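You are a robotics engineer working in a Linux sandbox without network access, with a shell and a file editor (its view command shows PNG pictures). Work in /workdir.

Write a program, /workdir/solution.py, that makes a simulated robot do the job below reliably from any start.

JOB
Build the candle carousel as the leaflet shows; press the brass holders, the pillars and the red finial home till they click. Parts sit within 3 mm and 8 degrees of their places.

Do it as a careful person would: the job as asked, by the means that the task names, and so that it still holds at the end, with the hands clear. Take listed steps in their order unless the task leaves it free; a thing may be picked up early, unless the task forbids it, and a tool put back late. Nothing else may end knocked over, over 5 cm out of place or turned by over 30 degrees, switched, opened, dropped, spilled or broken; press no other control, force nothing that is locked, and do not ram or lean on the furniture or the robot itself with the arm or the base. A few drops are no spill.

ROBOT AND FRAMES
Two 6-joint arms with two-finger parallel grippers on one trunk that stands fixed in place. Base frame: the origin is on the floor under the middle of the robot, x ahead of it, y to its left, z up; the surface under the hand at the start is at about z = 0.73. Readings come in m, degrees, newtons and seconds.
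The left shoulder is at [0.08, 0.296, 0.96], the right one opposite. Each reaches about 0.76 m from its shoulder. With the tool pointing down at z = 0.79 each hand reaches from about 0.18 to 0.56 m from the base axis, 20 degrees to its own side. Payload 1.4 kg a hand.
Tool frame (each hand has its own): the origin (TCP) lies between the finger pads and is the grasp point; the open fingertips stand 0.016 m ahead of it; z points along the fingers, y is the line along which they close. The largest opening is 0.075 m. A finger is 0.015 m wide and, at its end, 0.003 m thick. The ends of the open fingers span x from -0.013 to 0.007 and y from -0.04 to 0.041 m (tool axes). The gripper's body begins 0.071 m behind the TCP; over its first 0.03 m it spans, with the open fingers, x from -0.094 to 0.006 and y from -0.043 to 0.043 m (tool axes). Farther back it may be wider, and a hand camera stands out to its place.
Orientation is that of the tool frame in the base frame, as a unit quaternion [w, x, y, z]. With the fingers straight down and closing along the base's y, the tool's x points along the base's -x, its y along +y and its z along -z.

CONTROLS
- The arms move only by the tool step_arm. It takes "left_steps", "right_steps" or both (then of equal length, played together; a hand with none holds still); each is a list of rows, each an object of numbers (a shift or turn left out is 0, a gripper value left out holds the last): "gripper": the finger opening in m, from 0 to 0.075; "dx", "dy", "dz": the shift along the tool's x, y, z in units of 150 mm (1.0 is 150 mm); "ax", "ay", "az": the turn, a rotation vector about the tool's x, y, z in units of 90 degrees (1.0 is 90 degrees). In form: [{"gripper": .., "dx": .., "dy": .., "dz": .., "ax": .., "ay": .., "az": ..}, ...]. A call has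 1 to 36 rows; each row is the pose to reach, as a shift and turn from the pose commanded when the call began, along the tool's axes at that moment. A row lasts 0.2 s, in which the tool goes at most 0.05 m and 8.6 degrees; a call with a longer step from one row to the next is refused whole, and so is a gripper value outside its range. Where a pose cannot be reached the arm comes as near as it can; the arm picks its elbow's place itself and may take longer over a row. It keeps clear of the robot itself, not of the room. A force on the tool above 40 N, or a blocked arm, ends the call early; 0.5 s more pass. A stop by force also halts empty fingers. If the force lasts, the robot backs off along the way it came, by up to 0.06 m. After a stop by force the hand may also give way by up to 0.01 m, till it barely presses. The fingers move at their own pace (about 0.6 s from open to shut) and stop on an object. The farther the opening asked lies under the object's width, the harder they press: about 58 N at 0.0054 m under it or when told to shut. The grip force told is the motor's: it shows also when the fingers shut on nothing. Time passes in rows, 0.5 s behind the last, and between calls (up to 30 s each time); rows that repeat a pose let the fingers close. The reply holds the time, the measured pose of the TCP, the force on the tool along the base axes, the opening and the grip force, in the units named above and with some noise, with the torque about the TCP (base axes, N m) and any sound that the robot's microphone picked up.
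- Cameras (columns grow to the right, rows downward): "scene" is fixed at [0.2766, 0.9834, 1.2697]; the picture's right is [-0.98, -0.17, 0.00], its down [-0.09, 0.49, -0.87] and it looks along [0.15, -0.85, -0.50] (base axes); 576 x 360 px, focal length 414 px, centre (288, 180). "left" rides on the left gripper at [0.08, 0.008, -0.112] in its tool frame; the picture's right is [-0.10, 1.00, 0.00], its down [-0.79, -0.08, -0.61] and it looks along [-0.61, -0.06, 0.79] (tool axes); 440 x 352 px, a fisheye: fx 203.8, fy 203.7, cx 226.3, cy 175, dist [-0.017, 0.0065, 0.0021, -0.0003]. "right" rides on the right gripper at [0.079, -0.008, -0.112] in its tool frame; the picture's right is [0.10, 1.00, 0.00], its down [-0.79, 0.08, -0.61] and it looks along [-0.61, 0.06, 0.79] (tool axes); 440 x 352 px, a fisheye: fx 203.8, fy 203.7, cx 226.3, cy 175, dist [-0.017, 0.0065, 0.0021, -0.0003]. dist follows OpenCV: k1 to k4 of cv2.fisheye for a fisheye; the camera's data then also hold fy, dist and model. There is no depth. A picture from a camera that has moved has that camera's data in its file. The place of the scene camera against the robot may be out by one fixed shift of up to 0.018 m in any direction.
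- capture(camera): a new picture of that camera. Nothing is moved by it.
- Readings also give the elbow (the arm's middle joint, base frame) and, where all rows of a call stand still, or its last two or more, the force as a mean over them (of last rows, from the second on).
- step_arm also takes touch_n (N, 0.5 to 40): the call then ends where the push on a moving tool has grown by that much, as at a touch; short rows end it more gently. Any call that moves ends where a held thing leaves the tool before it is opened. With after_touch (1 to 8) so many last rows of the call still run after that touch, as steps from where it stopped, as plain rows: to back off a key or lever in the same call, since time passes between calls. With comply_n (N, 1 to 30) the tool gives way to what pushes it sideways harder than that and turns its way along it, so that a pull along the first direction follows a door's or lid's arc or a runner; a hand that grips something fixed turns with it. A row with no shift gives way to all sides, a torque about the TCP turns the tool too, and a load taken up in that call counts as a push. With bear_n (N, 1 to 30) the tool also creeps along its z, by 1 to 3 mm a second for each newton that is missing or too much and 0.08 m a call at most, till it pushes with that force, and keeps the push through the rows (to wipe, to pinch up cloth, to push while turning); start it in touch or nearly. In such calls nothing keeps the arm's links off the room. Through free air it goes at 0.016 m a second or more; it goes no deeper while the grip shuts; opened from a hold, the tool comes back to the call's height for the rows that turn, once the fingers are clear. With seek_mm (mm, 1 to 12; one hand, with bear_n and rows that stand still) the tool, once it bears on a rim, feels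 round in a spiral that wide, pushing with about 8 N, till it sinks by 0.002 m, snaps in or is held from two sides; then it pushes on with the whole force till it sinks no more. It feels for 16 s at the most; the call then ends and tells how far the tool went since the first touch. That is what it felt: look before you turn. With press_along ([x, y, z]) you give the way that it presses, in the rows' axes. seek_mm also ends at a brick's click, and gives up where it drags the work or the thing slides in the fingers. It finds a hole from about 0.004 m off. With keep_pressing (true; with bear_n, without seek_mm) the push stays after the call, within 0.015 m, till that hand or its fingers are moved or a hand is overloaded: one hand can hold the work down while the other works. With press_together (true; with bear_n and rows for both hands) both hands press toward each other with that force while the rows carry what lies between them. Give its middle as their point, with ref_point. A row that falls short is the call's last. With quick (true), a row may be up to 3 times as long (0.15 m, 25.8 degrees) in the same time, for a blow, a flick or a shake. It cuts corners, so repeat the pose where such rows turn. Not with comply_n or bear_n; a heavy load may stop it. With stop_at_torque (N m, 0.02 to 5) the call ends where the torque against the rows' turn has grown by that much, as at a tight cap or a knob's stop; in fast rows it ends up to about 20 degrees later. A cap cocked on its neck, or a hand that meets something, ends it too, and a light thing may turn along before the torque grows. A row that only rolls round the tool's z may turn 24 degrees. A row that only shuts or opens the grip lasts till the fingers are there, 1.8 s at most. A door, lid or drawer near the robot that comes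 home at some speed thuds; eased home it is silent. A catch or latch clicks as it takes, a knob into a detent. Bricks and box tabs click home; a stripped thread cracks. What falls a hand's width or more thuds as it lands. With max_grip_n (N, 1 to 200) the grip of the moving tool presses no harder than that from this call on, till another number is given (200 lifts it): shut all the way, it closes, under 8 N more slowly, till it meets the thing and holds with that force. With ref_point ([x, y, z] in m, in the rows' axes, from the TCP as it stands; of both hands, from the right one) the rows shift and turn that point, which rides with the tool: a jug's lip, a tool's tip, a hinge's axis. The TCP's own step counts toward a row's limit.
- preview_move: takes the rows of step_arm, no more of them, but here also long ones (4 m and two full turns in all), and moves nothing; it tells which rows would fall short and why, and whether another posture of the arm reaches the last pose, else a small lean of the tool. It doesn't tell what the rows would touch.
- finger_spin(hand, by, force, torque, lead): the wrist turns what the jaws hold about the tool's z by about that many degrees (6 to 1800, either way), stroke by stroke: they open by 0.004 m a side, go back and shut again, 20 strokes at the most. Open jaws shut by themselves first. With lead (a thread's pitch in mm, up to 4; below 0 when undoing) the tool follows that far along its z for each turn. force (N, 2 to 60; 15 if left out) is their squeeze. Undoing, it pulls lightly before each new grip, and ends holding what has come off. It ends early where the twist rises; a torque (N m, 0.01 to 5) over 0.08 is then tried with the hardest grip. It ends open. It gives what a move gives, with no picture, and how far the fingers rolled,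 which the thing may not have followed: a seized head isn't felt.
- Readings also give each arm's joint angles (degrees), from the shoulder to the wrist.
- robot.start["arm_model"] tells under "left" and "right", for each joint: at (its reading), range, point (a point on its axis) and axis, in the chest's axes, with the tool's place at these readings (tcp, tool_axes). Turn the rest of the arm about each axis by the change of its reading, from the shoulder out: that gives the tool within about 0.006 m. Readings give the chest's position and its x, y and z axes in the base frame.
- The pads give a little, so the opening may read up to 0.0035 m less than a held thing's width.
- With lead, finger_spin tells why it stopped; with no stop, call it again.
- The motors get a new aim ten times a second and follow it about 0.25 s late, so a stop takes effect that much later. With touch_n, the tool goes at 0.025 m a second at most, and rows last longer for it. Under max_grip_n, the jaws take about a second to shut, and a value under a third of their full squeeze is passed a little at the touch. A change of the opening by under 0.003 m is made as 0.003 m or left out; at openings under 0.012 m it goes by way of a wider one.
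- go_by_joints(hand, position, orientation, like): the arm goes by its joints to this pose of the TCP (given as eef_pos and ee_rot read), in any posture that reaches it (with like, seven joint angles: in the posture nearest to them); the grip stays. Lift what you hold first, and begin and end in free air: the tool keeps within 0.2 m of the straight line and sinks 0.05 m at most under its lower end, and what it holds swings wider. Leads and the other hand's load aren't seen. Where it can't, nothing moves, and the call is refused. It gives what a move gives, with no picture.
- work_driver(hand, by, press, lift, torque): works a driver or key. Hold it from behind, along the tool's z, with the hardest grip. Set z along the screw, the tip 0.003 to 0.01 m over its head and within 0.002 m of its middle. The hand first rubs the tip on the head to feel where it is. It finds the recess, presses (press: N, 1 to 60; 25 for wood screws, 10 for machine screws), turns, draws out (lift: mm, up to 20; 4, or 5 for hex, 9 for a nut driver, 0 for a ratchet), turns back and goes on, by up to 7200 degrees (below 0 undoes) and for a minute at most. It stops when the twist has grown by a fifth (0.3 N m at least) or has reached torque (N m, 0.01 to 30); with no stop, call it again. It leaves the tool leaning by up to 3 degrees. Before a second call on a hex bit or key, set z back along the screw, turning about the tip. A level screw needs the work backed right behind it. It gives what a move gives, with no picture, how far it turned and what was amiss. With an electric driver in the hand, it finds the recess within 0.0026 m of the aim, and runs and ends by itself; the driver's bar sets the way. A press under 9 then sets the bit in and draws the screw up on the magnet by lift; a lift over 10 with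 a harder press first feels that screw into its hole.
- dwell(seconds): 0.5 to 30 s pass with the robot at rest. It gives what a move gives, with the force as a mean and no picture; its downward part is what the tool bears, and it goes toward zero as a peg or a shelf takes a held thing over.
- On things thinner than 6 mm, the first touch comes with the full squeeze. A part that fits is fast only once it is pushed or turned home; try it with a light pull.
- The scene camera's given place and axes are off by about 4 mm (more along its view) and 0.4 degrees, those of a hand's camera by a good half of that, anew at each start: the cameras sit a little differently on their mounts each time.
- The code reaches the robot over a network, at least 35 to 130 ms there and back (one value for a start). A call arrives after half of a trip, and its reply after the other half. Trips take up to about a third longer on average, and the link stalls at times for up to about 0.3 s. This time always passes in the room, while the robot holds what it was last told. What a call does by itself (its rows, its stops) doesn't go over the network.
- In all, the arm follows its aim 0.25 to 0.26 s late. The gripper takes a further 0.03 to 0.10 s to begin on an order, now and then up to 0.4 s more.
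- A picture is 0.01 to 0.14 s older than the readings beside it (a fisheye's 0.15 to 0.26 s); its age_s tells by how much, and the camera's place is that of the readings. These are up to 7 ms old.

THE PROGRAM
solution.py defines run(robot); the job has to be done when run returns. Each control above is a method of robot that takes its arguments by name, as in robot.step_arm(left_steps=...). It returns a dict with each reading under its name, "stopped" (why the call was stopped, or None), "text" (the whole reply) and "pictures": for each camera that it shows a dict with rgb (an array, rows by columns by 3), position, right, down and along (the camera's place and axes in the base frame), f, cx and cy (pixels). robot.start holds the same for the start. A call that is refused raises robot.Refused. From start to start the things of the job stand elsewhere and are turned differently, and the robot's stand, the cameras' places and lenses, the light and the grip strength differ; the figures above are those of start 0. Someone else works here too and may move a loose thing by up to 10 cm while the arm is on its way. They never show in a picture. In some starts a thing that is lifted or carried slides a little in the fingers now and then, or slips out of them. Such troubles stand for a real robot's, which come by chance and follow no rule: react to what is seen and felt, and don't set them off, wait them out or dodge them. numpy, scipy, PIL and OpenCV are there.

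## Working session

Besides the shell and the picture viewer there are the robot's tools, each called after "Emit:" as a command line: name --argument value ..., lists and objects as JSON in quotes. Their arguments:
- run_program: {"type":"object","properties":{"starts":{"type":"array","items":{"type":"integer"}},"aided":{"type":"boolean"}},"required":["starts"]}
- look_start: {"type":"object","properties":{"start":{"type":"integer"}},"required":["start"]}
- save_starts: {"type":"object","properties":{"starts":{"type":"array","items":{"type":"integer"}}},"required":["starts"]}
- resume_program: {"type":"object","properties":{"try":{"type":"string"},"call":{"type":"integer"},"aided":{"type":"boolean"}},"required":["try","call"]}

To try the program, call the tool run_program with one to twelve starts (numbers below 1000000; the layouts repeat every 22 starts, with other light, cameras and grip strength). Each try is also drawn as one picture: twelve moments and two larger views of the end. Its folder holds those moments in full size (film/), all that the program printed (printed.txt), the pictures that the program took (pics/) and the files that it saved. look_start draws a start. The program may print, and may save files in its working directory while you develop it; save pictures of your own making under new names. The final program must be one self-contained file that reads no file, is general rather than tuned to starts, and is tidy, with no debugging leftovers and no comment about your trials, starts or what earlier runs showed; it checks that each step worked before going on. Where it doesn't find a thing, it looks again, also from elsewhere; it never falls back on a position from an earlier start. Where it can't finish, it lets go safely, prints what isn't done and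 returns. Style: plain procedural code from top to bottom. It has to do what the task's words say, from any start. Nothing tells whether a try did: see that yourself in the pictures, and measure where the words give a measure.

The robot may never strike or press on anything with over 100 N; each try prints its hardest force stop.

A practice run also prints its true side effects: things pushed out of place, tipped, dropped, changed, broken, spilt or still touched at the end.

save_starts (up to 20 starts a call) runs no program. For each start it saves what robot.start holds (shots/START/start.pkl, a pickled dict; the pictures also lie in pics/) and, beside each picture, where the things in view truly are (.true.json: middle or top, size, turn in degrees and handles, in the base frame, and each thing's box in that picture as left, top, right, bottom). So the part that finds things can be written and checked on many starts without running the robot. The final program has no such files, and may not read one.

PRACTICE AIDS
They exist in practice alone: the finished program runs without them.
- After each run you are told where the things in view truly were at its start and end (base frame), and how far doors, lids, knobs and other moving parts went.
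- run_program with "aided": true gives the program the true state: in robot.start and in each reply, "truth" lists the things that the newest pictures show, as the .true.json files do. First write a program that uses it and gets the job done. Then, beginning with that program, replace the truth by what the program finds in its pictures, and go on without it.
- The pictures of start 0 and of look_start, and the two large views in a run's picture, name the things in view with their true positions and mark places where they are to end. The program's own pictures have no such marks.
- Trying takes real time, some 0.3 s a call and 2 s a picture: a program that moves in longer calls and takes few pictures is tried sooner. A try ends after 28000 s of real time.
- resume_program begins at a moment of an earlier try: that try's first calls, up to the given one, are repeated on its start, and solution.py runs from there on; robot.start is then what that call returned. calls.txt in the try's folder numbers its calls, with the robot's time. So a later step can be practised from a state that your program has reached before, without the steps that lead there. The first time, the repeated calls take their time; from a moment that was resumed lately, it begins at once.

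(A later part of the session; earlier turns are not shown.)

```bash
cd /workdir && cat src/40_space.py src/50_arm.py
```

```text
# ---------------------------------------------------------------- room to move

# height along the tool, x of the finger's far edge and its thickness (mm)
FINGER = [(14.5, -6, 3), (10, -10.5, 4.5), (4, -14, 6), (-3, -19.5, 7.2), (-11, -25, 9.4), (-20, -31, 12), (-31, -41, 16), (-45, -55, 20), (-59, -94, 24)]
WRIST = np.array([(x, y, -81, 12) for x in (-84, -62, -42, -22, 0) for y in (-34, -12, 12, 34)] + [(-44, 0, z, 33) for z in (-110, -135, -160, -185)]
                 + [(-88, 0, -166, 35), (89, 0, -124, 26)] + [(x, 0, -126, 11) for x in (-5, 10, 25, 40, 55)]) / 1000


def hand_balls(opening):
    """Rows of x, y, z, radius that fill the hand, in the tool's frame."""
    finger = [(x, side * (opening * 500 + thick / 2), z, thick / 2) for z, far, thick in FINGER for side in (-1, 1)
              for x in np.linspace(far + thick / 2, 7 - thick / 2, 4 + (z < -50))]
    return np.vstack([np.array(finger) / 1000, WRIST])


def load_balls(kind):
    """Balls that fill a part, in its own frame."""
    balls = []
    for body in SHAPES[kind]:
        if 'size' in body:
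            balls += [(0, y, .005, .012) for y in np.linspace(-.07, .07, 9)]
        for r, low, high in body.get('solids', ()):
            if r > .016:
                t = (high - low) / 2
                balls += [(x, y, low + t, t) for x, y, _ in ring(r - t, .015)[0] * (r - t)]
            else:
                balls += [(0, 0, z, r) for z in low + (high - low) * fractions(high - low, max(r, .008))[:, 0]]
    return np.array(balls)


def arm_balls(hand, Q, balls):
    """The centres and radii of the balls of hand and arm at the joint angles Q."""
    frames = chain(hand, Q)
    joints = [T[..., None, :3, 3] for T in frames]
    links = [joints[a] + (joints[a + 1] - joints[a]) * fractions(n, 1) for a, n in ((1, 4), (2, 6))] + [joints[3]]
    centres = np.concatenate([apply(frames[-1], balls[:, :3])] + links, -2)
    return centres, np.r_[balls[:, 3], np.full(11, .04)]


def distance(body, X):
    Y = (X - body['T'][:3, 3]) @ body['T'][:3, :3]
    if 'size' in body:
        d = np.abs(Y - body['middle']) - body['size'] / 2
        return norm(np.maximum(d, 0)) + np.minimum(d.max(-1), 0)
    r, low, high = np.array(body['solids']).T
    a, b = np.hypot(Y[:, 0], Y[:, 1])[:, None] - r, np.abs(Y[:, 2:] - (low + high) / 2) - (high - low) / 2
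    return (np.hypot(np.maximum(a, 0), np.maximum(b, 0)) + np.minimum(np.maximum(a, b), 0)).min(1)


def room(hand, Q, balls, scene, allowance=0., cap=.05):
    """The least gap, up to cap, between arm and scene at each of the joint angles Q; balls far from the fingertips count as larger."""
    X, radius = arm_balls(hand, Q, balls)
    radius = radius + allowance * np.r_[np.clip(norm(balls[:, :3]) / .1 - .2, 0, 1), np.ones(11)]
    n, gap = len(radius), np.full(X.shape[0] * X.shape[1], cap)
    X, radius = X.reshape(-1, 3), np.tile(radius, len(Q))
    squares = (X * X).sum(1)
    for body in scene:
        middle = apply(body['T'], body['middle'])
        near = np.nonzero(squares - 2 * X @ middle + middle @ middle < (body['reach'] + radius + cap) ** 2)[0]
        if len(near):
            gap[near] = np.minimum(gap[near], distance(body, X[near]) - radius[near])
    return gap.reshape(-1, n).min(1)


def obstacles(hand, without=(), other_arm=True):
    """All that this hand may run into."""
    scene = bodies(('seen', 'backdrop', 'solid'), (hand,) + tuple(without))
    if other_arm:
        other = OTHER[hand]
        X, radius = arm_balls(other, ARM[other]['true'], hand_balls(ARM[other]['opening']))
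        for x, r in zip(X, radius):
            if r > .03 or r == .026:
                scene.append(dict(lathe('room', disc(1000 * r + 10, -1000 * r - 10, 1000 * r + 10)), T=pose(x)))
        wide = ARM[other]['opening'] * 1000
        scene.append(dict(block('room', (120, max(wide + 66, 100), 60)), T=where(other) @ pose((-.043, 0, -.1))))
        scene.append(dict(block('room', (62, wide + 44, 60)), T=where(other) @ pose((-.019, 0, -.04))))
        scene.append(dict(block('room', (110, 36, 36)), T=where(other) @ pose((.03, 0, -.144))))
    return scene


def own_balls(hand):
    """The balls of the hand as it is, with what it carries."""
    balls = [hand_balls(ARM[hand]['opening'])]
    for name, thing in WORLD.items():
        if thing['parent'] == hand:
            load = load_balls(thing['kind'])
            balls.append(np.column_stack([apply(thing['T'], load[:, :3]), load[:, 3]]))
    return np.vstack(balls)


def travel(a, b):
    """Roughly how far the hand goes between two sets of joint angles."""
    return norm((a - b) * [.5, .5, .4, .25, .18, .12])


def between(a, b, step):
    return np.linspace(a, b, int(np.ceil(travel(a, b) / step)) + 1)[1:] if travel(a, b) > 1e-9 else b[None]


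def route(hand, goal, margin=.025):
    """Waypoints of a free path from the arm's place to the joint angles `goal`, or None."""
    start, balls, scene = ARM[hand]['true'], own_balls(hand), obstacles(hand)
    ends = room(hand, np.array([start, goal]), balls, scene)
    if ends[1] < .004:
        return None

    def free(a, b):
        Q = between(a, b, .012)
        need = np.minimum(ends[0] - .003 + .2 * travel(Q, start), ends[1] - .003 + .2 * travel(Q, goal))
        good = room(hand, Q, balls, scene) >= np.minimum(need, margin)
        return Q[:len(Q) if good.all() else good.argmin()], good.all()

    if free(start, goal)[1]:
        return [goal]
    trees = [[[start]], [[goal]]]
    for attempt in range(200):
        target = start + (goal - start) * RNG.random() + RNG.standard_normal(6) * min(.15 + .01 * attempt, .7) - [0, .3, .1, 0, 0, 0]
        target, tips = np.clip(target, LOW, HIGH), {}
        for side in (attempt % 2, 1 - attempt % 2):
            branch = min(trees[side], key=lambda path: travel(path[-1], target))
            Q, reached = free(branch[-1], target)
            if not len(Q):
                break
            target, tips[side] = Q[-1], branch + [Q[-1]]
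            trees[side].append(tips[side])
        if len(tips) == 2 and reached:
            path, short = tips[0] + tips[1][-2::-1], [start]
            while len(path) > 1:
                path = path[next(i for i in range(len(path) - 1, 0, -1) if i == 1 or free(path[0], path[i])[1]):]
                short.append(path[0])
            return short[1:]
    return None


# ---------------------------------------------------------------- what the arms read, and where they truly are

WIDE = .075
BACKLASH = np.radians([.35, 0, 0, 0, 0, 0])
DRIFT = spread(1.1, .25)
STIFFNESS = np.array([80, 80, 80, 10, 10, 10])
MOUNT = {'left': pose((.0795, .0077, -.1121), turn(np.radians([-28.45, -31.36, 91.76]))),
         'right': pose((.0795, -.0077, -.1121), turn(np.radians([-30.58, -27.72, 81.08])))}
# the outline of a fingertip as its camera sees it (mm, y from the finger's inner face)
TIP = np.array([(-31.1, 0, -21.4), (-21.1, 0, -5.4), (-14.2, 0, 3.7), (-8.2, .4, 13.7), (4.8, .8, 18.6), (4.8, 3.8, 16.7),
                (4.8, 5.4, 7.7), (4.8, 7.2, -3.3), (4.8, 11.2, -17.3)]) / 1000


def read_joints(reply, hand):
    """The joint readings, sharpened by the finer reading of the tool's pose."""
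    a, s = np.radians(reply[hand + '_joint angles']), -SIDE[hand]
    q = np.array([s * a[0], a[1], a[3], a[4], s * (a[5] - np.pi / 2), s * a[6]])
    read = pose(reply[hand + '_eef_pos'] + ARM[hand]['error'][6:9], Rotation.from_quat(np.roll(reply[hand + '_ee_rot'], -1)).as_matrix())
    weight = np.repeat([1e4, 1.2e3], 3)
    J = np.vstack([jacobian(hand, q, read[:3, 3]) * weight[:, None], np.eye(6) / 6e-4])
    return q + np.linalg.lstsq(J, np.r_[change(forward(hand, q), read) * weight, np.zeros(6)], rcond=None)[0]


def wake(robot):
    """An arm's error has 20 terms: 6 joint offsets, the shoulder's shift (3) and lean (2), 3 for sag and 6 local ones."""
    WORLD.clear()
    for hand in SIDE:
        sizes = np.r_[np.radians([2, 1.2, 1.2, 2.5, 2.5, 2.5]), .014, .014, .005, .008, .008, .04, .03, .1, np.sqrt(np.diag(DRIFT))]
        arm = ARM[hand] = dict(error=np.zeros(20), cov=np.diag(sizes ** 2), slack=np.zeros(6), mount=MOUNT[hand], mount_cov=spread(2.5, .001),
                               lag=np.radians([.35, 1.4, 1, 1.2, .7, .5]), sag=np.zeros(6), kick=np.radians([1.05, 2.8, 2, 2.05, 1.6, 1.2]), still=True)
        arm['q'] = arm['aim'] = read_joints(robot.start, hand)
    note(robot.start)


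def error_gain(hand, q, point):
    """How the pose of a point that rides on the tool depends on the terms of the arm's error."""
    T, J, eye = forward(hand, q), jacobian(hand, q, point), np.eye(3)
    sag = J * jacobian(hand, q, apply(T, (-.03, 0, -.12)))[2]
    lean = np.vstack([np.cross(eye, point - shoulder(hand)).T, eye])
    local = np.vstack([np.cross(eye, point - T[:3, 3]).T, eye])
    return np.hstack([J, np.eye(6, 3), lean[:, :2], sag[:, 1:4], np.eye(6, 3), local])


def reckon(hand):
    arm = ARM[hand]
    q = arm['q'] + arm['slack'] + arm['error'][:6]
    T = forward(hand, q)
    arm['T'] = moved(T, error_gain(hand, q, T[:3, 3])[:, 9:] @ arm['error'][9:])
    arm['true'] = inverse(hand, arm['T'])


def note(reply):
    """Takes in a reply. What is known of an arm's local error fades as the arm moves on."""
    for hand, arm in ARM.items():
        q = read_joints(reply, hand)
        keep = np.exp(-max(travel(q, arm['q']) - .0005, 0) / .2)
        fade = np.r_[np.ones(14), np.full(6, keep)]
        arm['error'], arm['cov'] = arm['error'] * fade, arm['cov'] * np.outer(fade, fade)
        arm['cov'][14:, 14:] += (1 - keep ** 2) * DRIFT
        arm['slack'] = np.clip(arm['slack'] - (q - arm['q']), -BACKLASH / 2, BACKLASH / 2)
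        arm.update(q=q, opening=reply[hand + '_opening'], force=np.array(reply[hand + '_wrist_force']))
        reckon(hand)
    return reply


def learn(hand, H, expected, view):
    """Updates the arm's error from a camera pose that was expected and then measured."""
    arm = ARM[hand]
    S = H @ arm['cov'] @ H.T
    gain = arm['cov'] @ H.T @ np.linalg.inv(S)
    arm['error'] = arm['error'] + gain @ change(expected, view['T'])
    arm['cov'] = arm['cov'] - gain @ (S - view['cov']) @ gain.T
    reckon(hand)
    arm['error'][14:] += change(where(hand), view['T'] @ inv(arm['mount']))
    reckon(hand)


def calibrate(hand, view):
    """Finds the camera's place on its hand from the outline of the empty fingers."""
    arm, rows = ARM[hand], []
    for side in (-1, 1):
        P = (TIP + [0, arm['opening'] / 2, 0]) * [1, side, 1]
        rows += [np.r_[a + f * (b - a), (a - b) * side] for a, b in zip(P[:-1], P[1:]) for f in (.125, .375, .625, .875)]
    X, tangent = np.split(np.array(rows), 2, 1)
    bare = dict(view, T=arm['mount'])
    for sigma in (4, 2, 1):
        edge = dict(X=X, side=unit(np.cross(X - bare['T'][:3, 3], tangent)), want=np.tile([0, 0, 1.2], (len(X), 1)))
        d, quality, gain = search(bare, edge, sigma)
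        x, cov = solve(-twist(gain, X, bare['T']), d, quality, sigma, np.linalg.inv(arm['mount_cov']), change(arm['mount'], bare['T']))
        bare['T'] = moved(bare['T'], x)
    arm['mount'], arm['mount_cov'] = bare['T'], cov + spread(.4, .001)


def hide_hand(view, hand, border):
    T, half = where(hand), ARM[hand]['opening'] / 2
    for side in (-1, 1):
        levels = [[(x, side * (half + y / 1000), z / 1000) for x in (far / 1000, .007) for y in (0, thick)] for z, far, thick in [(16, -4, 3)] + FINGER + [(-75, -94, 26)]]
        for a, b in zip(levels[:-1], levels[1:]):
            hide(view, apply(T, a + b), border)


def hide_arm(view, hand):
    X, radius = arm_balls(hand, ARM[hand]['true'], WRIST)
    for x, r in zip(X, radius):
        across = np.linalg.svd((x - view['T'][:3, 3])[None])[2][1:]
        if norm(x - view['T'][:3, 3]) > 1.5 * r:
            hide(view, x + (r + .004) * ring(1, 1)[0][:, :2] @ across, 2)


def shoot(robot, hand, bare=False):
    """A picture from where the hand is believed to be, with both hands masked out."""
    if not ARM[hand]['still'] or not ARM[OTHER[hand]]['still']:
        note(robot.dwell(seconds=.5))
        for arm in ARM.values():
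            arm['still'] = True
    view = develop(robot.capture(camera=hand)['pictures'][hand])
    if bare:
        calibrate(hand, view)
    view['T'] = where(hand) @ ARM[hand]['mount']
    hide_hand(view, hand, 2)
    hide_hand(view, OTHER[hand], 1)
    hide_arm(view, OTHER[hand])
    return view


def place_view(hand, view, touched=False):
    """Locates a view's camera against the kit; this also corrects the arm's error. After a touch, arm and base may have given way."""
    arm, expected = ARM[hand], view['T']
    H = error_gain(hand, arm['true'], expected[:3, 3])
    arm['cov'][14:, 14:] += spread(2, .5) if touched else spread(.3, .08)
    locate(view, H @ arm['cov'] @ H.T, spread((2, 2, .01), (.01, .01, 1)) if touched else spread((.1, .1, .01), (.01, .01, .05)))
    if view['fit'] > .25:
        learn(hand, H, expected, view)
    else:
        view['T'] = expected
    return view


def look(robot, hand, bare=False, touched=False):
    return place_view(hand, shoot(robot, hand, bare), touched)


# ---------------------------------------------------------------- moving

def command(robot, hand, Q, opening=None, **options):
    """Sends rows of motor aims; returns the last reply."""
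    arm = ARM[hand]
    for first in range(0, len(Q), 36):
        aims = np.asarray(Q[first:first + 36])
        steps = inv(forward(hand, arm['aim'])) @ forward(hand, aims)
        values = np.hstack([steps[:, :3, 3] / .15, rotvec(steps[:, :3, :3]) / (np.pi / 2)])
        rows = [dict(zip(('dx', 'dy', 'dz', 'ax', 'ay', 'az'), row), **({} if opening is None else {'gripper': opening})) for row in values.tolist()]
        reply = note(robot.step_arm(**{hand + '_steps': rows}, **(options or {'quick': True})))
        arm['aim'], arm['still'] = aims[-1], False
        if reply['stopped']:
            break
    return reply


def drive(robot, hand, Q, opening=None):
    """Follows true joint angles row by row. Each aim leads by the joint's friction, which is learned on the way."""
    arm = ARM[hand]
    Q = np.asarray(Q) - (arm['true'] - arm['q'] - arm['slack'])
    steps = np.diff(np.vstack([arm['q'] + arm['slack'], Q]), axis=0)
    way = np.clip(steps / np.radians(.08), -1, 1)
    Q = Q + way * BACKLASH / 2
    reply = command(robot, hand, Q + way * arm['lag'] + arm['sag'], opening)
    if not reply['stopped']:
        short = np.clip(Q[-1] - arm['q'], -.015, .015) * (np.abs(way[-2:].sum(0)) == 2)
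        arm['lag'] = np.clip(arm['lag'] + .2 * short * way[-1], 0, .06)
        arm['sag'] = arm['sag'] + .2 * short
    return reply


def ease(Q, step=.035):
    """Rows along the waypoints Q that start and end gently."""
    s = np.r_[0, np.cumsum(np.maximum(travel(Q[1:], Q[:-1]), np.abs(np.diff(Q, axis=0)).sum(1) * .12) + 1e-9)]
    f = np.linspace(0, 1, int(np.ceil(1.4 * s[-1] / step)) + 3)[1:]
    f = f - .8 * np.sin(2 * np.pi * f) / (2 * np.pi)
    return np.stack([np.interp(f * s[-1], s, column) for column in Q.T], 1)


def go(robot, hand, T, opening=None):
    """Takes the hand to a pose along a free path; tells whether there was one."""
    goal = inverse(hand, T)
    path = route(hand, goal) if leeway(goal) > -1 else None
    return path is not None and not drive(robot, hand, ease(np.array([ARM[hand]['true']] + path)), opening)['stopped']


def straight(hand, T0, T1, n):
    x = change(T0, T1)
    return inverse(hand, np.array([moved(T0, f * x) for f in np.linspace(0, 1, n + 1)[1:]]))


def glide(robot, hand, T, step=.008, opening=None):
    """Moves the hand along a straight line."""
    Q = straight(hand, where(hand), T, 10)
    return drive(robot, hand, ease(np.vstack([ARM[hand]['true'], Q]), step), opening)


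def grip(robot, hand, opening):
    arm = ARM[hand]
    return command(robot, hand, [arm['q'] + arm['sag']] * 5, opening)


def nudge(robot, hand, dq, load=np.zeros(6)):
    """A small step of some joints. A short pulse frees a joint from its friction for a moment; its size is learned."""
    arm, gain = ARM[hand], np.array([.5, .5, .5, .38, .32, .5])
    q, way = arm['q'], np.sign(dq)
    dq = dq + (arm['slack'] + way * BACKLASH / 2) * np.abs(way)
    small = np.abs(dq) < np.radians([.7, .5, .5, .9, .7, .7])
    rest, lead = q + arm['sag'] + load, dq + way * arm['lag']
    pulse = np.where(small, way * arm['kick'] + dq / gain, lead + .5 * way * arm['lag'])
    reply = command(robot, hand, [rest, rest + pulse, rest + np.where(small, dq, lead)])
    short = (q + dq - arm['q']) * way * small
    arm['kick'] = arm['kick'] + np.clip(.5 * short / gain + np.radians(.15) * (short > .8 * np.abs(dq)), -.008, .008)
    return reply


def settle(robot, hand, point, target, tolerance, tries=6):
    """Nudges a point of the tool to a target until it is within the tolerance along x, y and z; tells whether it is."""
    for attempt in range(tries + 1):
        at = apply(where(hand), point)
        miss = (target - at) / tolerance
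        if norm(miss) < 1 or attempt == tries:
            return norm(miss) < 1
        J, options = jacobian(hand, ARM[hand]['true'], at), []
        J = np.vstack([J[:3] / np.reshape(tolerance, (-1, 1)), J[3:] / np.radians(3)])
        for joints in ([3], [4], [0], [3, 4], [0, 3], [1, 3, 4], [0, 1, 3], [2, 4], [1, 2, 4], [0, 1, 2]):
            dq = np.zeros(6)
            dq[joints] = np.linalg.lstsq(J[:, joints], np.r_[miss, 0, 0, 0], rcond=None)[0]
            doubt = (np.radians([.05, .15, .15, .05, .04, .05]) + .15 * np.abs(dq)) * (dq != 0)
            options.append((norm(J @ dq - np.r_[miss, 0, 0, 0]) ** 2 + .5 * np.sum((J * doubt) ** 2), dq))
        nudge(robot, hand, min(options, key=lambda option: option[0])[1])
```

```bash
cd /workdir && cat src/60_watch.py src/70_find.py exp/common.py exp/e4.py build.py tmp/show.py tmp/truth.py
```

```text
# ---------------------------------------------------------------- choosing where to look from

def vantages(hand, X, near, far, across=None, n=1500):
    """Tool poses, best first, from which this hand's camera sees the points X; if given, square to the direction `across`."""
    target, mount = X.mean(0), ARM[hand]['mount']
    azimuth, rise, reach = RNG.uniform(-180, 180, n), np.radians(RNG.uniform(12, 65, n)), RNG.uniform(near, far, n)
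    azimuth = bearing(hand, target) + azimuth * .7
    sight = np.stack([np.cos(np.radians(azimuth)) * np.cos(rise), np.sin(np.radians(azimuth)) * np.cos(rise), -np.sin(rise)], 1)
    eye = target - sight * reach[:, None]
    T = pointing(np.zeros(3), azimuth + RNG.uniform(-45, 45, n), 90 - np.degrees(rise) - RNG.uniform(-5, 30, n))
    T[:, :3, 3] = eye - T[:, :3, :3] @ mount[:3, 3]
    seen = unit(apply(inv(T @ mount), X))
    Q = inverse(hand, T)
    good = (leeway(Q) > 4) & ((seen[..., 1] < -.2) & (seen[..., 2] > .66)).all(1)
    T, Q, eye, sight, reach = T[good], Q[good], eye[good], sight[good], reach[good]
    if not len(T):
        return T
    gap = room(hand, Q, own_balls(hand), obstacles(hand))
    balls, radius = arm_balls(OTHER[hand], ARM[OTHER[hand]]['true'], hand_balls(ARM[OTHER[hand]]['opening']))
    scene, shown = bodies(('seen', 'solid')), np.zeros(len(T))
    for x in X:
        D = unit(eye - x)
        blocked = ((balls - x) @ D.T > 0) & (norm(balls - x)[:, None] ** 2 - ((balls - x) @ D.T) ** 2 < (radius[:, None] + .002) ** 2)
        shown += ~blocked.any(0) & (cast([b for b in scene if distance(b, x[None])[0] > .001], x, D)[0] > reach)
    score = shown / len(X) * near / reach * np.minimum(gap / .03, 1) - .1 * travel(Q, ARM[hand]['true'])
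    if across is not None:
        score *= norm(np.cross(sight, across)) ** 2
    order = np.argsort(-score)
    return T[order[gap[order] > .018]]


def watch(robot, hand, X, near=.13, far=.28, across=None):
    """Takes the hand to a place from which its camera sees the points X."""
    return any(go(robot, hand, T) for T in vantages(hand, X, near, far, across)[:4])


# ---------------------------------------------------------------- finding the kit

def in_kit(x, y, z=0):
    return where('kit') @ pose(np.array([x, y, z]) / 1000)


def lay_out(T):
    """Enters the kit as it is packed."""
    WORLD.clear()
    add('kit', T)
    add('base', T, 'kit')
    add('crossbar', in_kit(118, -240, 12.5), 'kit')
    for i in range(4):
        add(f'candle {i}', in_kit(-145, -170 - 60 * i), 'kit')
    for i in range(2):
        add(f'pillar {i}', in_kit(25, -165 - 65 * i, 3), 'kit')


def guess_kit(view):
    """Where the grey mat with the brown base on it matches a plan view of the picture best."""
    step, best = .005, (-2, None)
    x, y = np.meshgrid(np.arange(0, 1.1, step), np.arange(-.8, .9, step), indexing='ij')
    uv = project(view, np.dstack([x, y, 0 * x + MAT + .008]))
    seen = lookup(view['mask'], uv).astype(np.float32)
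    warmth = np.minimum(lookup(view['colours'][..., :2].sum(2), uv), 1.2) * seen
    u, v = np.meshgrid(np.arange(-46, 47) * step, np.arange(-90, 91) * step, indexing='ij')
    for yaw in np.radians([0, -10, 10, -20, 20]):
        a, b = u * np.cos(yaw) + v * np.sin(yaw), v * np.cos(yaw) - u * np.sin(yaw)
        used = ((np.abs(a + .02) < .195) & (np.abs(b) < .43)).astype(np.float32)
        warm = used * ((np.abs(a + .02) > .17) | (np.abs(b) > .4) | (np.hypot(a, b) < .108))
        n, k, w, wk, ww = [cv2.matchTemplate(image, kernel, cv2.TM_CCORR)
                           for image, kernel in ((seen, used), (seen, warm), (warmth, used), (warmth, warm), (warmth * warmth, used))]
        score = (n * wk - w * k) / np.sqrt(np.maximum((n * k - k * k) * (n * ww - w * w), 1e5)) * np.minimum(n / 5000, 1) - .4 * abs(yaw)
        i, j = np.unravel_index(score.argmax(), score.shape)
        best = max(best, (score[i, j], pose((x[i + 46, 0], y[0, j + 90], MAT)) @ spin(2, yaw)), key=lambda item: item[0])
    return best[1]


# bearing from the shoulder, distance, tilt and yaw of the poses that overlook the table (left arm; mirrored for the right)
OVERLOOKS = [(-35, .3, 12, -15), (-50, .23, 0, -10), (0, .38, 22, 0), (5, .19, 0, 0), (42, .28, 6, 10)]


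def overlook(robot, hand, index):
    side, (toward, reach, tilt, yaw) = SIDE[hand], OVERLOOKS[index]
    point = SHOULDER[hand] + reach * turn(UP * np.radians(side * toward))[:, 0] + UP * (.05 if tilt > 10 else .025)
    return go(robot, hand, pointing(point, side * yaw, tilt), WIDE)


def find_kit(robot, hand):
    """Ties an arm to the kit, and enters the kit if it is not known yet; returns the view that did it, or None."""
    for index in range(len(OVERLOOKS)):
        overlook(robot, hand, index)
        view = shoot(robot, hand, bare=True)
        expected, guess, known = view['T'], guess_kit(view), 'kit' in WORLD
        if not known:
            lay_out(guess)
        view['T'] = where('kit') @ inv(guess) @ expected
        for _ in range(2):
            locate(view, spread((12, 12, 7), 2.5), spread(.01, .01))
            if view['fit'] > .45:
                learn(hand, error_gain(hand, ARM[hand]['true'], expected[:3, 3]), expected, view)
                return view
        if not known:
            WORLD.clear()
    return None


import pickle,time,os
np.set_printoptions(precision=2,suppress=True,linewidth=200)
D=np.degrees; rad=np.radians
LOG=[]
def keep(view,tag):
    LOG.append(dict(tag=tag,view={k:(v.astype(np.uint8) if k=='image' else v) for k,v in view.items() if k!='colours'},world=pickle.loads(pickle.dumps(WORLD)),arm=pickle.loads(pickle.dumps(ARM))))
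    return view
def dump(): pickle.dump(LOG,open('log.pkl','wb'))
def mm(x): return np.r_[x[:3]*1000,D(x[3:])]
def setup(robot,B):
    wake(robot); lay_out(pose((B[0],B[1],MAT)))
def _old(robot,B):
    wake(robot)
    add('kit',pose((B[0],B[1],MAT))); add('base',where('kit'),'kit')
    at=lambda x,y,z:where('kit')@pose(np.array([x,y,z])/1000)
    for i,y in enumerate((-170,-230,-290,-350)): add(f'candle {i}',at(-145,y,0),'kit')
    for i,y in enumerate((-165,-230)): add(f'pillar {i}',at(25,y,3),'kit')
    add('crossbar',at(118,-240,12.5),'kit')
def setup6(robot):
    setup(robot,(.475,.07))
    add('turntable',pose((.5,-.26,.744)),'kit')
    for i,p in enumerate([(.294,.172,MAT),(.379,.338,MAT),(.3,.467,MAT)]): add(f'holder {i}',pose(p))
    for i,p in enumerate([(.277,-.197,.73),(.286,-.026,MAT),(.455,-.177,MAT)]): add(f'fir {i}',pose(p))
    add('fan',pose((.561,.412,MAT)))
def lk(robot,h,tag='',**kw):
    T0=where(h); b0=where('base'); t=time.time(); v=keep(look(robot,h,**kw),tag)
    if VERB or v["fit"]<.4: print("look",h,tag,'fit %.2f'%v['fit'],'innov',mm(change(T0,where(h))),'base',mm(change(b0,where('base')))[[0,1,5]],'%.1fs'%(time.time()-t))
    return v
_nudge=nudge
def nudge(robot,hand,dq,load=np.zeros(6)):
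    q=ARM[hand]['q']+ARM[hand]['slack']; r=_nudge(robot,hand,dq,load)
    if VERB: print('   nudge',D(dq),'got',D(ARM[hand]['q']+ARM[hand]['slack']-q))
    return r
VERB=False
PAD=np.array([-.002,0,.008])
def grasp_pose(T,s,yaw,tilt): return pointing(apply(T,[0,0,s]),yaw,tilt)@pose(-PAD)
def quickpick(robot,h,name,s,yaw,tilt,opening=.045):
    T=grasp_pose(where(name),s,yaw,tilt)
    go(robot,h,moved(T@pose((0,0,-.03)),np.r_[0,0,.03,0,0,0]),opening); v=lk(robot,h); fit(name,[v],spread((4,4,.1),.3),True)
    T=grasp_pose(where(name),s,yaw,tilt); glide(robot,h,T); lk(robot,h); settle(robot,h,PAD,apply(T,PAD),np.array([.0015,.0015,.0015]))
    r=grip(robot,h,0); v=lk(robot,h,'held'); fit(name,[v],spread((2,2,.1),1)); add(name,where(name),h)
    print('opening',ARM[h]['opening'],'in hand',apply(WORLD[name]['T'],[0,0,s])*1000)
    glide(robot,h,moved(where(h),np.r_[0,0,.05,0,0,0]))
def warm(robot):
    for h in SIDE: lk(robot,h,bare=True)
    for h,p,y,t in [('left',(.36,.25,.93),10,10),('right',(.36,-.2,.96),30,20)]:
        go(robot,h,pointing(p,y,t)); lk(robot,h,bare=True)
def run(robot):
    wake(robot); fits=[]
    for h in SIDE:
        v=find_kit(robot,h); keep(v,h); fits.append(v['fit'])
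        for i in range(1,5):
            ok=overlook(robot,h,i); T0=where(h); v=keep(look(robot,h,bare=True),h); fits.append(v['fit'] if ok else -1); x=mm(change(T0,where(h))); print('%.0f/%.1f'%(norm(x[:3]),norm(x[3:])),end=' ')
    print('\n',np.array(fits),where('kit')[:2,3]); dump()
import glob,sys
src=''.join(open(f).read() for f in sorted(glob.glob('/workdir/src/*.py')))
open('/workdir/lib.py','w').write(src)
extra=''.join(open(f).read() for f in sys.argv[1:])
open('/workdir/solution.py','w').write((src+extra).rstrip()+'\n')
"""show.py run out half zoom idx[:name] ...   crops of logged views with the model's edges; half=0 -> whole picture"""
import sys,pickle,glob; sys.path.insert(0,'/workdir')
from lib import *
def load(run): return pickle.load(open(glob.glob(f'/workdir/runs/{run}*/log.pkl')[0],'rb'))
def restore(l):
    WORLD.clear(); WORLD.update(pickle.loads(pickle.dumps(l['world']))); ARM.update(pickle.loads(pickle.dumps(l['arm'])))
    v=dict(l['view']); v['image']=v['image'].astype(np.float32); g=np.log(cv2.GaussianBlur(v['image'],(0,0),.6)+10)
    v['colours']=np.dstack([g[...,0]-g[...,1],g[...,1]-g[...,2],g.mean(2)]); return v
def paint(v,half,k,name=None,dots=True,text=''):
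    im=cv2.resize(v['image'].astype(np.uint8)[...,::-1],None,fx=k,fy=k,interpolation=cv2.INTER_CUBIC)
    if dots:
        scene=bodies(('seen','backdrop')); e=edges(v,scene,[i for i,b in enumerate(scene) if b['role']=='seen'],2)
        for p in project(v,e['X']): cv2.circle(im,tuple(np.round((p+.5)*k-.5).astype(int)),int(k>3),(255,255,0),-1)
    if half:
        u=project(v,apply(where(name),SHAPES[WORLD[name]['kind']][0]['middle'])) if isinstance(name,str) else project(v,np.array(name)) if name is not None else np.array([226,150])
        im=cv2.getRectSubPix(im,(int(2*half*k),)*2,tuple((u+.5)*k))
    else: im=im[:int(235*k)]
    im=im[::-1,::-1].copy(); cv2.putText(im,text,(3,12),0,.45,(0,255,255),1); return im
def sheet(ims,cols,out='/workdir/tmp/a.png'):
    ims=list(ims)
    while len(ims)%cols and len(ims)>cols: ims.append(ims[0]*0)
    cv2.imwrite(out,np.vstack([np.hstack(ims[i:i+cols]) for i in range(0,len(ims),cols)]))
if __name__=='__main__':
    L=load(sys.argv[1])
    if len(sys.argv)==2: print([(i,l['tag']) for i,l in enumerate(L)]); sys.exit()
    cols,half,k=int(sys.argv[2]),float(sys.argv[3]),float(sys.argv[4]); ims=[]
    for a in sys.argv[5:]:
        i,_,name=a.partition(':'); dots=not i.endswith('n'); i=int(i.rstrip('n')); v=restore(L[i])
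        ims.append(paint(v,half,k,name.replace('_',' ') or None,dots,f"{i} {L[i]['tag']}"))
    sheet(ims,cols)
import json,glob,sys
def truth(s):
    th={}
    for c in ['scene','left','right']:
        for t in json.load(open(f'/workdir/shots/{s}/pics/000_{c}.true.json'))['things']:
            th[(t['name'],tuple(t['centre']))]=t
    return [th[k] for k in sorted(th)]
if __name__=='__main__':
    from collections import defaultdict
    D=defaultdict(list)
    for s in range(int(sys.argv[1])):
        for t in truth(s): D[t['name']].append((s,t))
    for n in D:
        print(n, D[n][0][1]['size'], set(k for s,t in D[n] for k in t))
        last=None;line=''
        for s,t in D[n]:
            if s!=last:
                if line: print(line)
                line=f' {s:2d}:'; last=s
            line+=' (%.3f %.3f %.3f y%d t%d)'%(*t['centre'],t['yaw'],t['tilt'])
        print(line)
```

View /workdir/start0/pics/000_scene.png

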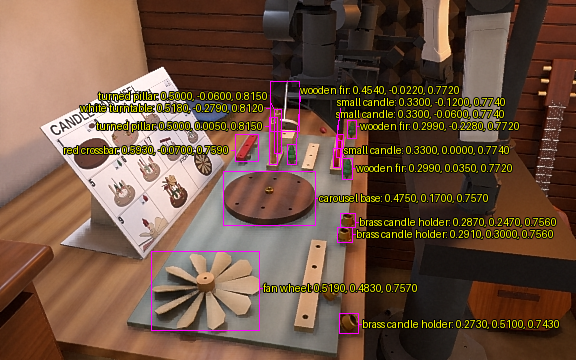

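```bash
cd /workdir && python tmp/show.py 014_start2 && python tmp/show.py 014_start2 3 0 1.4 0n 1n 2n 3n 4n 5n 6n 7n 8n 9n && cat start0/pics/000_scene.json | head -50; ls start0/pics; cat shots/0/pics/000_scene.true.json | head -c 5000
```

```text
[(0, 'left'), (1, 'left'), (2, 'left'), (3, 'left'), (4, 'left'), (5, 'right'), (6, 'right'), (7, 'right'), (8, 'right'), (9, 'right')]
{"position": [0.2766, 0.9834, 1.2697], "right": [-0.9848, -0.1735, 0.0], "down": [-0.0869, 0.4936, -0.8654], "along": [0.1501, -0.8522, -0.5012], "f": 414.0, "cx": 288.0, "cy": 180.0, "age_s": 0.092}000_left.json
000_left.png
000_right.json
000_right.png
000_scene.json
000_scene.png
{"time_s": 0.0, "things": [{"name": "carousel base", "centre": [0.475, 0.17, 0.757], "size": [0.215, 0.215, 0.03], "yaw": -90.0, "tilt": 0, "foot_top_z": [0.742, 0.772], "box": [223, 171, 315, 225]}, {"name": "small candle", "centre": [0.33, 0.0, 0.774], "size": [0.014, 0.014, 0.065], "yaw": -90.0, "tilt": 0, "foot_top_z": [0.742, 0.807], "box": [333, 148, 340, 167]}, {"name": "small candle", "centre": [0.33, -0.06, 0.774], "size": [0.014, 0.014, 0.065], "yaw": -90.0, "tilt": 0, "foot_top_z": [0.742, 0.807], "box": [336, 140, 341, 157]}, {"name": "small candle", "centre": [0.33, -0.12, 0.774], "size": [0.014, 0.014, 0.065], "yaw": -90.0, "tilt": 0, "foot_top_z": [0.742, 0.807], "box": [337, 134, 343, 148]}, {"name": "small candle", "centre": [0.33, -0.18, 0.774], "size": [0.014, 0.014, 0.065], "yaw": -90.0, "tilt": 0, "foot_top_z": [0.742, 0.807]}, {"name": "white turntable", "centre": [0.518, -0.279, 0.812], "size": [0.096, 0.096, 0.186], "yaw": 79.0, "tilt": 42, "foot_top_z": [0.705, 0.918], "box": [270, 81, 299, 131]}, {"name": "wooden fir", "centre": [0.299, -0.228, 0.772], "size": [0.026, 0.025, 0.06], "yaw":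 -99.0, "tilt": 0, "foot_top_z": [0.742, 0.801], "box": [347, 120, 356, 138]}, {"name": "wooden fir", "centre": [0.299, 0.035, 0.772], "size": [0.026, 0.025, 0.06], "yaw": -96.0, "tilt": 0, "foot_top_z": [0.742, 0.801], "box": [342, 158, 352, 179]}, {"name": "wooden fir", "centre": [0.454, -0.022, 0.772], "size": [0.026, 0.025, 0.06], "yaw": -139.0, "tilt": 0, "foot_top_z": [0.742, 0.801], "box": [287, 144, 296, 164]}, {"name": "red crossbar", "centre": [0.593, -0.07, 0.759], "size": [0.16, 0.024, 0.011], "yaw": -90.0, "tilt": 0, "foot_top_z": [0.754, 0.765], "box": [235, 134, 258, 161]}, {"name": "fan wheel", "centre": [0.519, 0.483, 0.757], "size": [0.184, 0.181, 0.031], "yaw": 85.0, "tilt": 0, "foot_top_z": [0.742, 0.773], "box": [151, 251, 259, 330]}, {"name": "turned pillar", "centre": [0.5, 0.005, 0.815], "size": [0.018, 0.018, 0.14], "yaw": -90.0, "tilt": 0, "foot_top_z": [0.745, 0.885], "box": [269, 117, 277, 164]}, {"name": "turned pillar", "centre": [0.5, -0.06, 0.815], "size": [0.018, 0.018, 0.14], "yaw": -90.0, "tilt": 0, "foot_top_z": [0.745, 0.885], "box": [274, 109, 281, 153]}, {"name": "brass candle holder", "centre": [0.291, 0.3, 0.756], "size": [0.03, 0.029, 0.029], "yaw": 52.0, "tilt": 0, "foot_top_z": [0.742, 0.771], "box": [337, 227, 352, 242]}, {"name": "brass candle holder", "centre": [0.273, 0.51, 0.743], "size": [0.03, 0.029, 0.029], "yaw": -113.0, "tilt": 42, "foot_top_z": [0.719, 0.766], "box": [339, 313, 358, 333]}, {"name": "brass candle holder", "centre": [0.287, 0.247, 0.756], "size": [0.03, 0.029, 0.029], "yaw": -108.0, "tilt": 0, "foot_top_z": [0.742, 0.771], "box": [340, 213, 355, 227]}]}
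```

View /workdir/tmp/a.png

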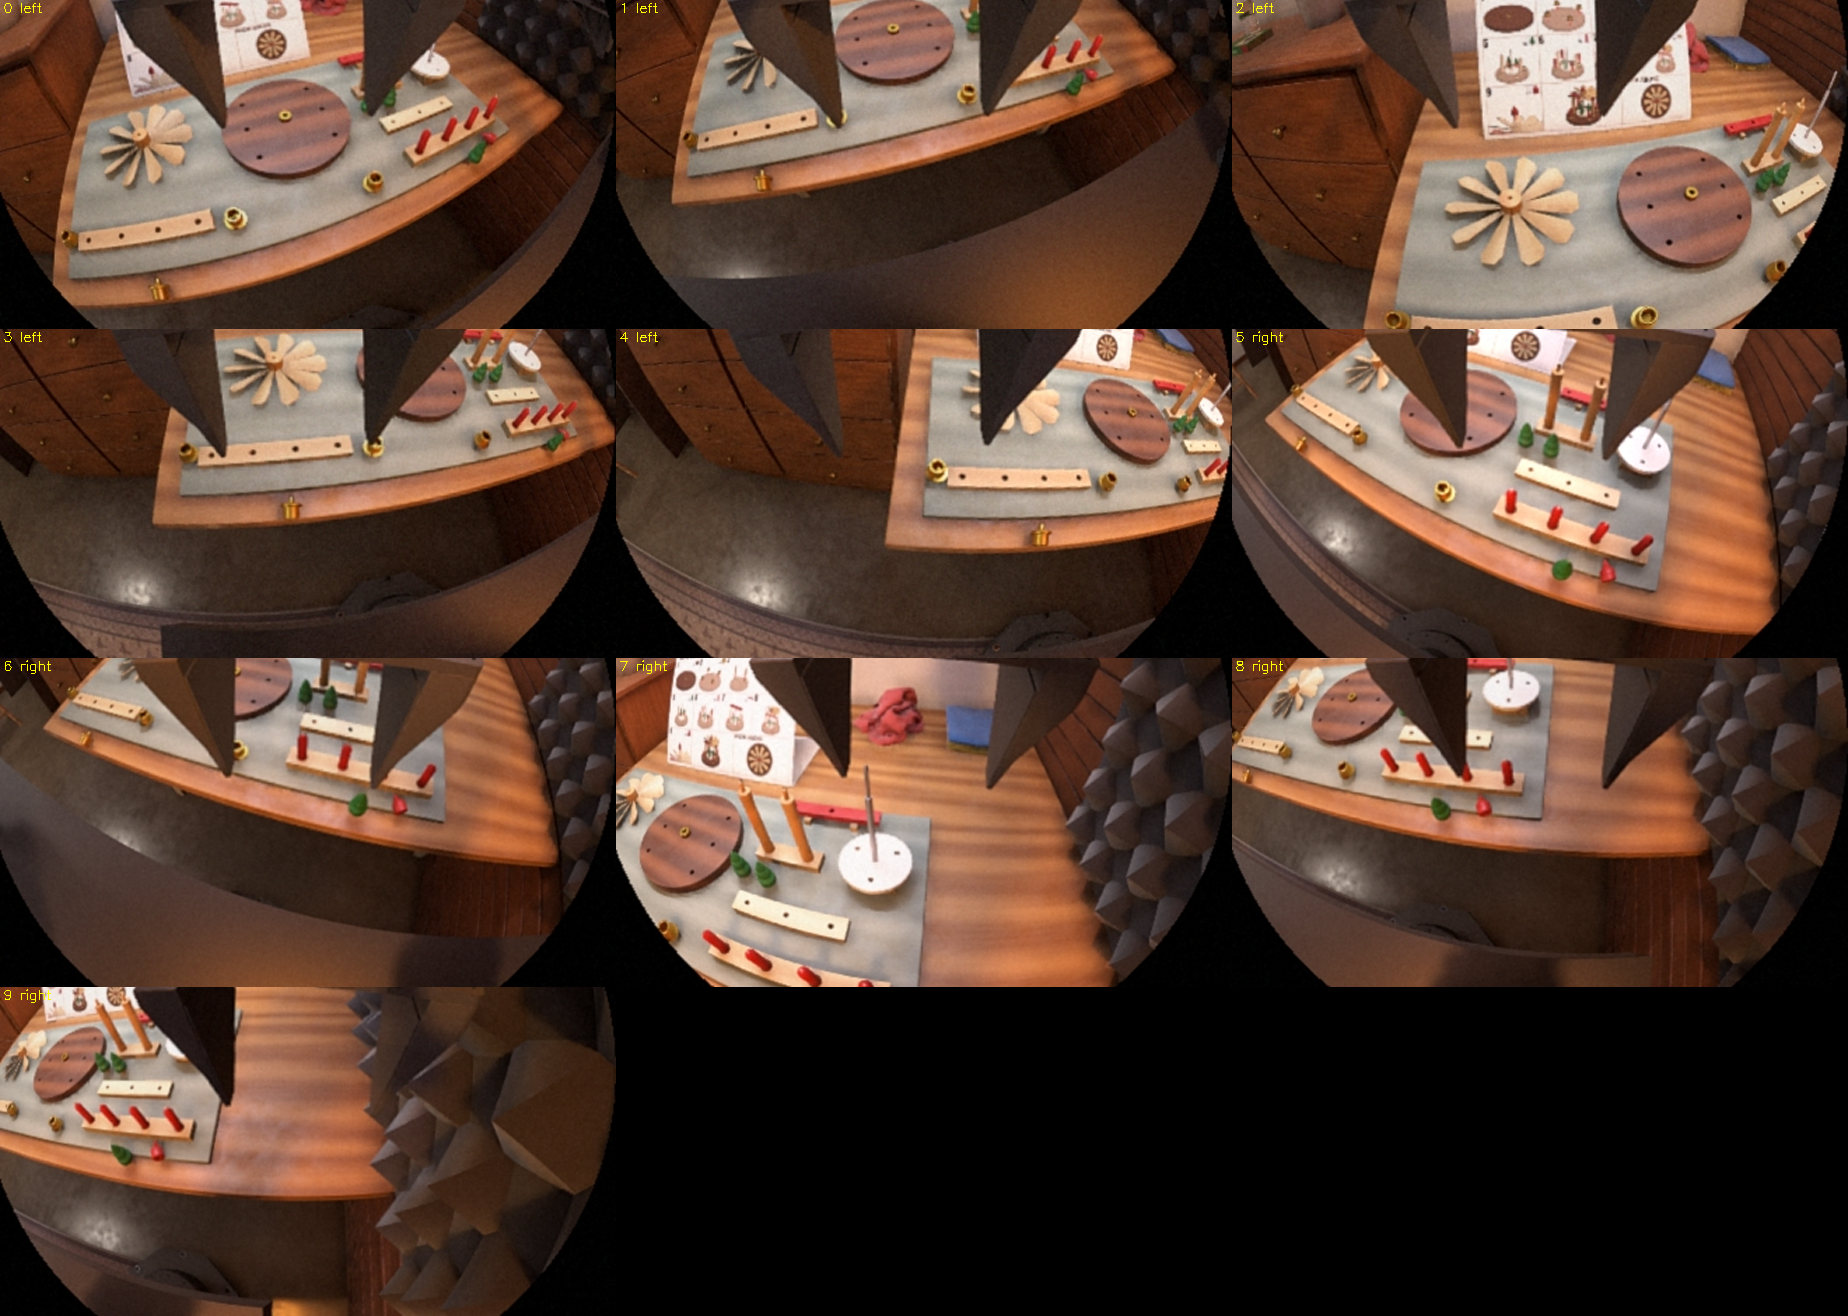

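```bash
cd /workdir && cat exp/e3.py && tail -60 runs/013_start6/printed.txt | cut -c1-220 && cat runs/013_start6/calls.txt | head -30 | cut -c1-200; cat tmp/fake.py
```

```text
def run(robot):
    global VERB
    setup6(robot); warm(robot); h='left'; name='holder 1'; arm=ARM[h]
    quickpick(robot,h,name,.026,5,25)
    seat=where('base')@pose((-.061,.061,.020))
    go(robot,h,grasp_pose(seat,.026+.02,-25,25))
    X=apply(seat,[(x,y,z) for x,y in[(.01,0),(-.01,0),(0,.01),(0,-.01)] for z in(.002,.012,.03)]); watch(robot,'right',X,across=unit(X[0]-(where(h)@arm['mount'])[:3,3]))
    def state(tag,r=None): print(tag,'tip',mm(change(seat,where(name)))[:3],'tilt',D(where(name)[:2,2]),'F',arm['force'],*([r['stopped'],[l for l in r['text'].split('\n') if not l.startswith(('left','right','chest','time'))]] if r else []))
    def measure(tag):
        vs=[lk(robot,h,tag),lk(robot,'right',tag)]; f,c=fit(name,vs,spread(.5,.3)); state(tag)
    measure('hover')
    def load(F): return jacobian(h,true_joints(h),where(name)[:3,3])[:3].T@(-UP*F)/STIFFNESS
    def aim(off):
        glide(robot,h,moved(where(h),np.r_[apply(seat,np.r_[off,3]/1000)-where(name)[:3,3],0,0,0])); lk(robot,h)
        J=jacobian(h,true_joints(h),where(name)[:3,3])[:3,1]; tip=WORLD[name]['T'][:3,3]
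        for _ in range(2):
            z=np.clip(where(name)[2,3]-seat[2,3],.001,.005)
            settle(robot,h,tip,apply(seat,np.r_[off,0]/1000)+J*z/J[2],np.array([.0003,.0003,.002]),4)
        z=where(name)[2,3]-seat[2,3]; print(off,'lands at',(where(name)[:3,3]-J*z/J[2]-seat[:3,3])*1000,'from %.1f'%(z*1000)); return z,J
    def down(z,J):
        q=arm['q']+arm['sag']; d=np.zeros(6); d[1]=-z/J[2]+arm['lag'][1]+rad(1.2)
        r=command(robot,h,[q+d*f for f in np.linspace(0,1,8)]); state('  down',r)
    def up(): glide(robot,h,moved(where(h),np.r_[0,0,.018,0,0,0]))
    for off in [(0,0),(0,1.5),(0,-1.5),(1.5,0),(-1.5,0),(0,2.5),(0,-2.5),(2.5,0),(-2.5,0)]:
        down(*aim(off)); up()
    down(*aim((0,0))); measure('in'); T0=where(name); q0=arm['q'].copy(); J=jacobian(h,true_joints(h),where(name)[:3,3]); last=None
    for F in (4,8,12,16,20,24,28):
        dq=np.linalg.solve(J,np.r_[0,0,where(name)[2,3]-T0[2,3]-.002,0,0,0]); q=q0+dq+arm['sag']+load(F)+np.sign(dq)*arm['lag']*[0,1,1,1,0,0]
        r=command(robot,h,np.linspace(inverse(h,arm['aim']),q,4)[1:]); state('press %d'%F,r)
    measure('pressed')
    r=command(robot,h,np.linspace(q,arm['q']+arm['sag'],5)[1:]); state('relaxed',r); measure('relaxed'); grip(robot,h,.04); add(name,where(name),'base'); up(); up(); measure('free')
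    dump()
opening 0.0209 in hand [-3.21 -0.2   7.17]
hover tip [-2.57  1.07 18.11] tilt [-0.18 -0.32] F [-1.7  0.8  0.1]
(0, 0) lands at [ 0.1  -0.11  0.  ] from 3.1
  down tip [ 0.13  0.09 -1.92] tilt [-0.17 -0.44] F [-2.9  1.   5.9] None []
(0, 1.5) lands at [-0.19  1.52  0.  ] from 2.7
  down tip [-0.09  1.07 -1.98] tilt [ 0.72 -1.08] F [-1.9  1.2  5.4] None []
(0, -1.5) lands at [-0.26 -1.58  0.  ] from 2.3
  down tip [-0.11 -1.55 -0.2 ] tilt [ 1.12 -0.67] F [-2.3  1.9  5.7] None []
(1.5, 0) lands at [ 1.47 -0.12  0.  ] from 3.0
  down tip [ 1.6  -0.16 -1.37] tilt [ 1.05 -0.68] F [-0.9  0.3  4.6] None []
(-1.5, 0) lands at [-1.31  0.    0.  ] from 2.8
  down tip [-1.49  0.07 -0.57] tilt [ 1.05 -0.37] F [-2.4  0.4  6.2] None []
(0, 2.5) lands at [0.14 2.45 0.  ] from 2.8
  down tip [-0.14  2.37 -0.14] tilt [ 1.19 -0.98] F [-2.6  1.2  5. ] None []
(0, -2.5) lands at [ 0.31 -2.57  0.  ] from 4.4
  down tip [ 0.03 -2.49 -0.37] tilt [ 1.31 -1.55] F [-3.1  2.6  7.5] None []
(2.5, 0) lands at [ 3.35 -0.52  0.  ] from 3.2
  down tip [ 2.94 -0.12 -2.07] tilt [ 1.71 -1.89] F [-1.9  1.   4. ] None []
(-2.5, 0) lands at [-2.58 -0.07  0.  ] from 5.3
  down tip [-2.88 -0.14 -0.21] tilt [ 1.78 -2.26] F [-2.2  1.6  4.8] None []
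(0, 0) lands at [-0.08  0.07  0.  ] from 3.7
  down tip [-0.65  0.08 -0.77] tilt [ 2.22 -2.79] F [-1.5  1.5  5.1] None []
in tip [-0.58 -0.04 -0.57] tilt [ 2.11 -2.76] F [-2.1  0.9  6.5]
press 4 tip [-0.78  0.13 -0.82] tilt [ 2.12 -2.79] F [-0.2  0.4  9.5] None []
press 8 tip [-1.33  0.16 -1.4 ] tilt [ 2.26 -2.79] F [-0.3  0.4 13.8] None []
press 12 tip [-1.74  0.13 -1.97] tilt [ 2.35 -2.78] F [-0.4  0.4 18.6] None []
press 16 tip [-4.31  1.56 -3.8 ] tilt [ 2.7  -3.01] F [-0.2  0.8 24.1] None []
press 20 tip [-6.04  2.07 -6.6 ] tilt [ 3.13 -3.14] F [-0.5  1.5 27. ] None []
press 24 tip [-7.01  2.62 -8.57] tilt [ 3.37 -3.27] F [-1.3  0.2 30.9] None []
press 28 tip [-7.32  2.74 -9.24] tilt [ 3.39 -3.28] F [-2.4 -0.2 35.6] None []
look left pressed fit 0.17 innov [ 0.    0.04 -0.07  0.01  0.    0.02] base [-0.    0.01 -0.  ] 4.0s
pressed tip [-7.5   2.77 -9.35] tilt [ 3.38 -3.3 ] F [-3.   1.1 36.3]
relaxed tip [ 0.04 -0.48 -0.23] tilt [ 1.79 -2.67] F [-1.3 -0.1  6.5] None []
relaxed tip [-0.08 -0.27 -0.71] tilt [ 1.83 -2.67] F [-0.8 -0.1  4.7]
free tip [ 0.01 -0.56 -0.28] tilt [ 1.67 -2.6 ] F [-0.2 -0.4 -2.4]
1 1.1 s dwell
2 1.2 s capture
3 1.6 s capture
4 6.0 s step_arm
5 7.1 s dwell
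6 7.2 s capture
7 10.3 s step_arm
8 11.4 s dwell
9 11.5 s capture
10 15.4 s step_arm
11 16.5 s dwell
12 16.6 s capture
13 22.4 s step_arm
14 23.5 s dwell
15 23.7 s capture
16 25.1 s step_arm
17 26.3 s step_arm
18 27.9 s step_arm
19 29.0 s dwell
20 29.1 s capture
21 34.1 s step_arm
22 39.7 s step_arm
23 43.8 s step_arm
24 44.9 s dwell
25 45.0 s capture
26 45.4 s capture
27 47.6 s step_arm
28 48.7 s dwell
29 48.8 s capture
30 50.1 s step_arm
"""Kinematic stand-in to catch syntax errors."""
import pickle,sys,numpy as np
sys.path.insert(0,'/workdir')
import importlib; S=importlib.import_module('solution')
class R:
    class Refused(Exception): pass
    def __init__(s,n):
        s.start=pickle.load(open(f'/workdir/shots/{n}/start.pkl','rb')); s.r=dict(s.start); s.T={h:S.pose(s.r[h+"_eef_pos"],S.Rotation.from_quat(np.roll(s.r[h+"_ee_rot"],-1)).as_matrix()) for h in S.SIDE}
    def capture(s,camera): return s.r
    def dwell(s,seconds): return s.r
    def step_arm(s,**kw):
        for h in S.SIDE:
            if h+'_steps' in kw:
                w=kw[h+'_steps'][-1]; s.T[h]=s.T[h]@S.pose(np.array([w['dx'],w['dy'],w['dz']])*.15,S.turn(np.array([w['ax'],w['ay'],w['az']])*np.pi/2))
                q=np.degrees(S.inverse(h,S.pose(S.ARM[h]["error"][6:9])@s.T[h])); g=-S.SIDE[h]
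                s.r[h+'_joint angles']=[g*q[0],q[1],0,q[2],q[3],g*q[4]+90,g*q[5]]; s.r[h+'_eef_pos']=s.T[h][:3,3]; s.r[h+'_ee_rot']=np.roll(S.Rotation.from_matrix(s.T[h][:3,:3]).as_quat(),1)
                if 'gripper' in w: s.r[h+'_opening']=max(w['gripper'],.02)
        return s.r
import os; os.chdir('/tmp'); S.run(R(int(sys.argv[1]) if len(sys.argv)>1 else 6))
```

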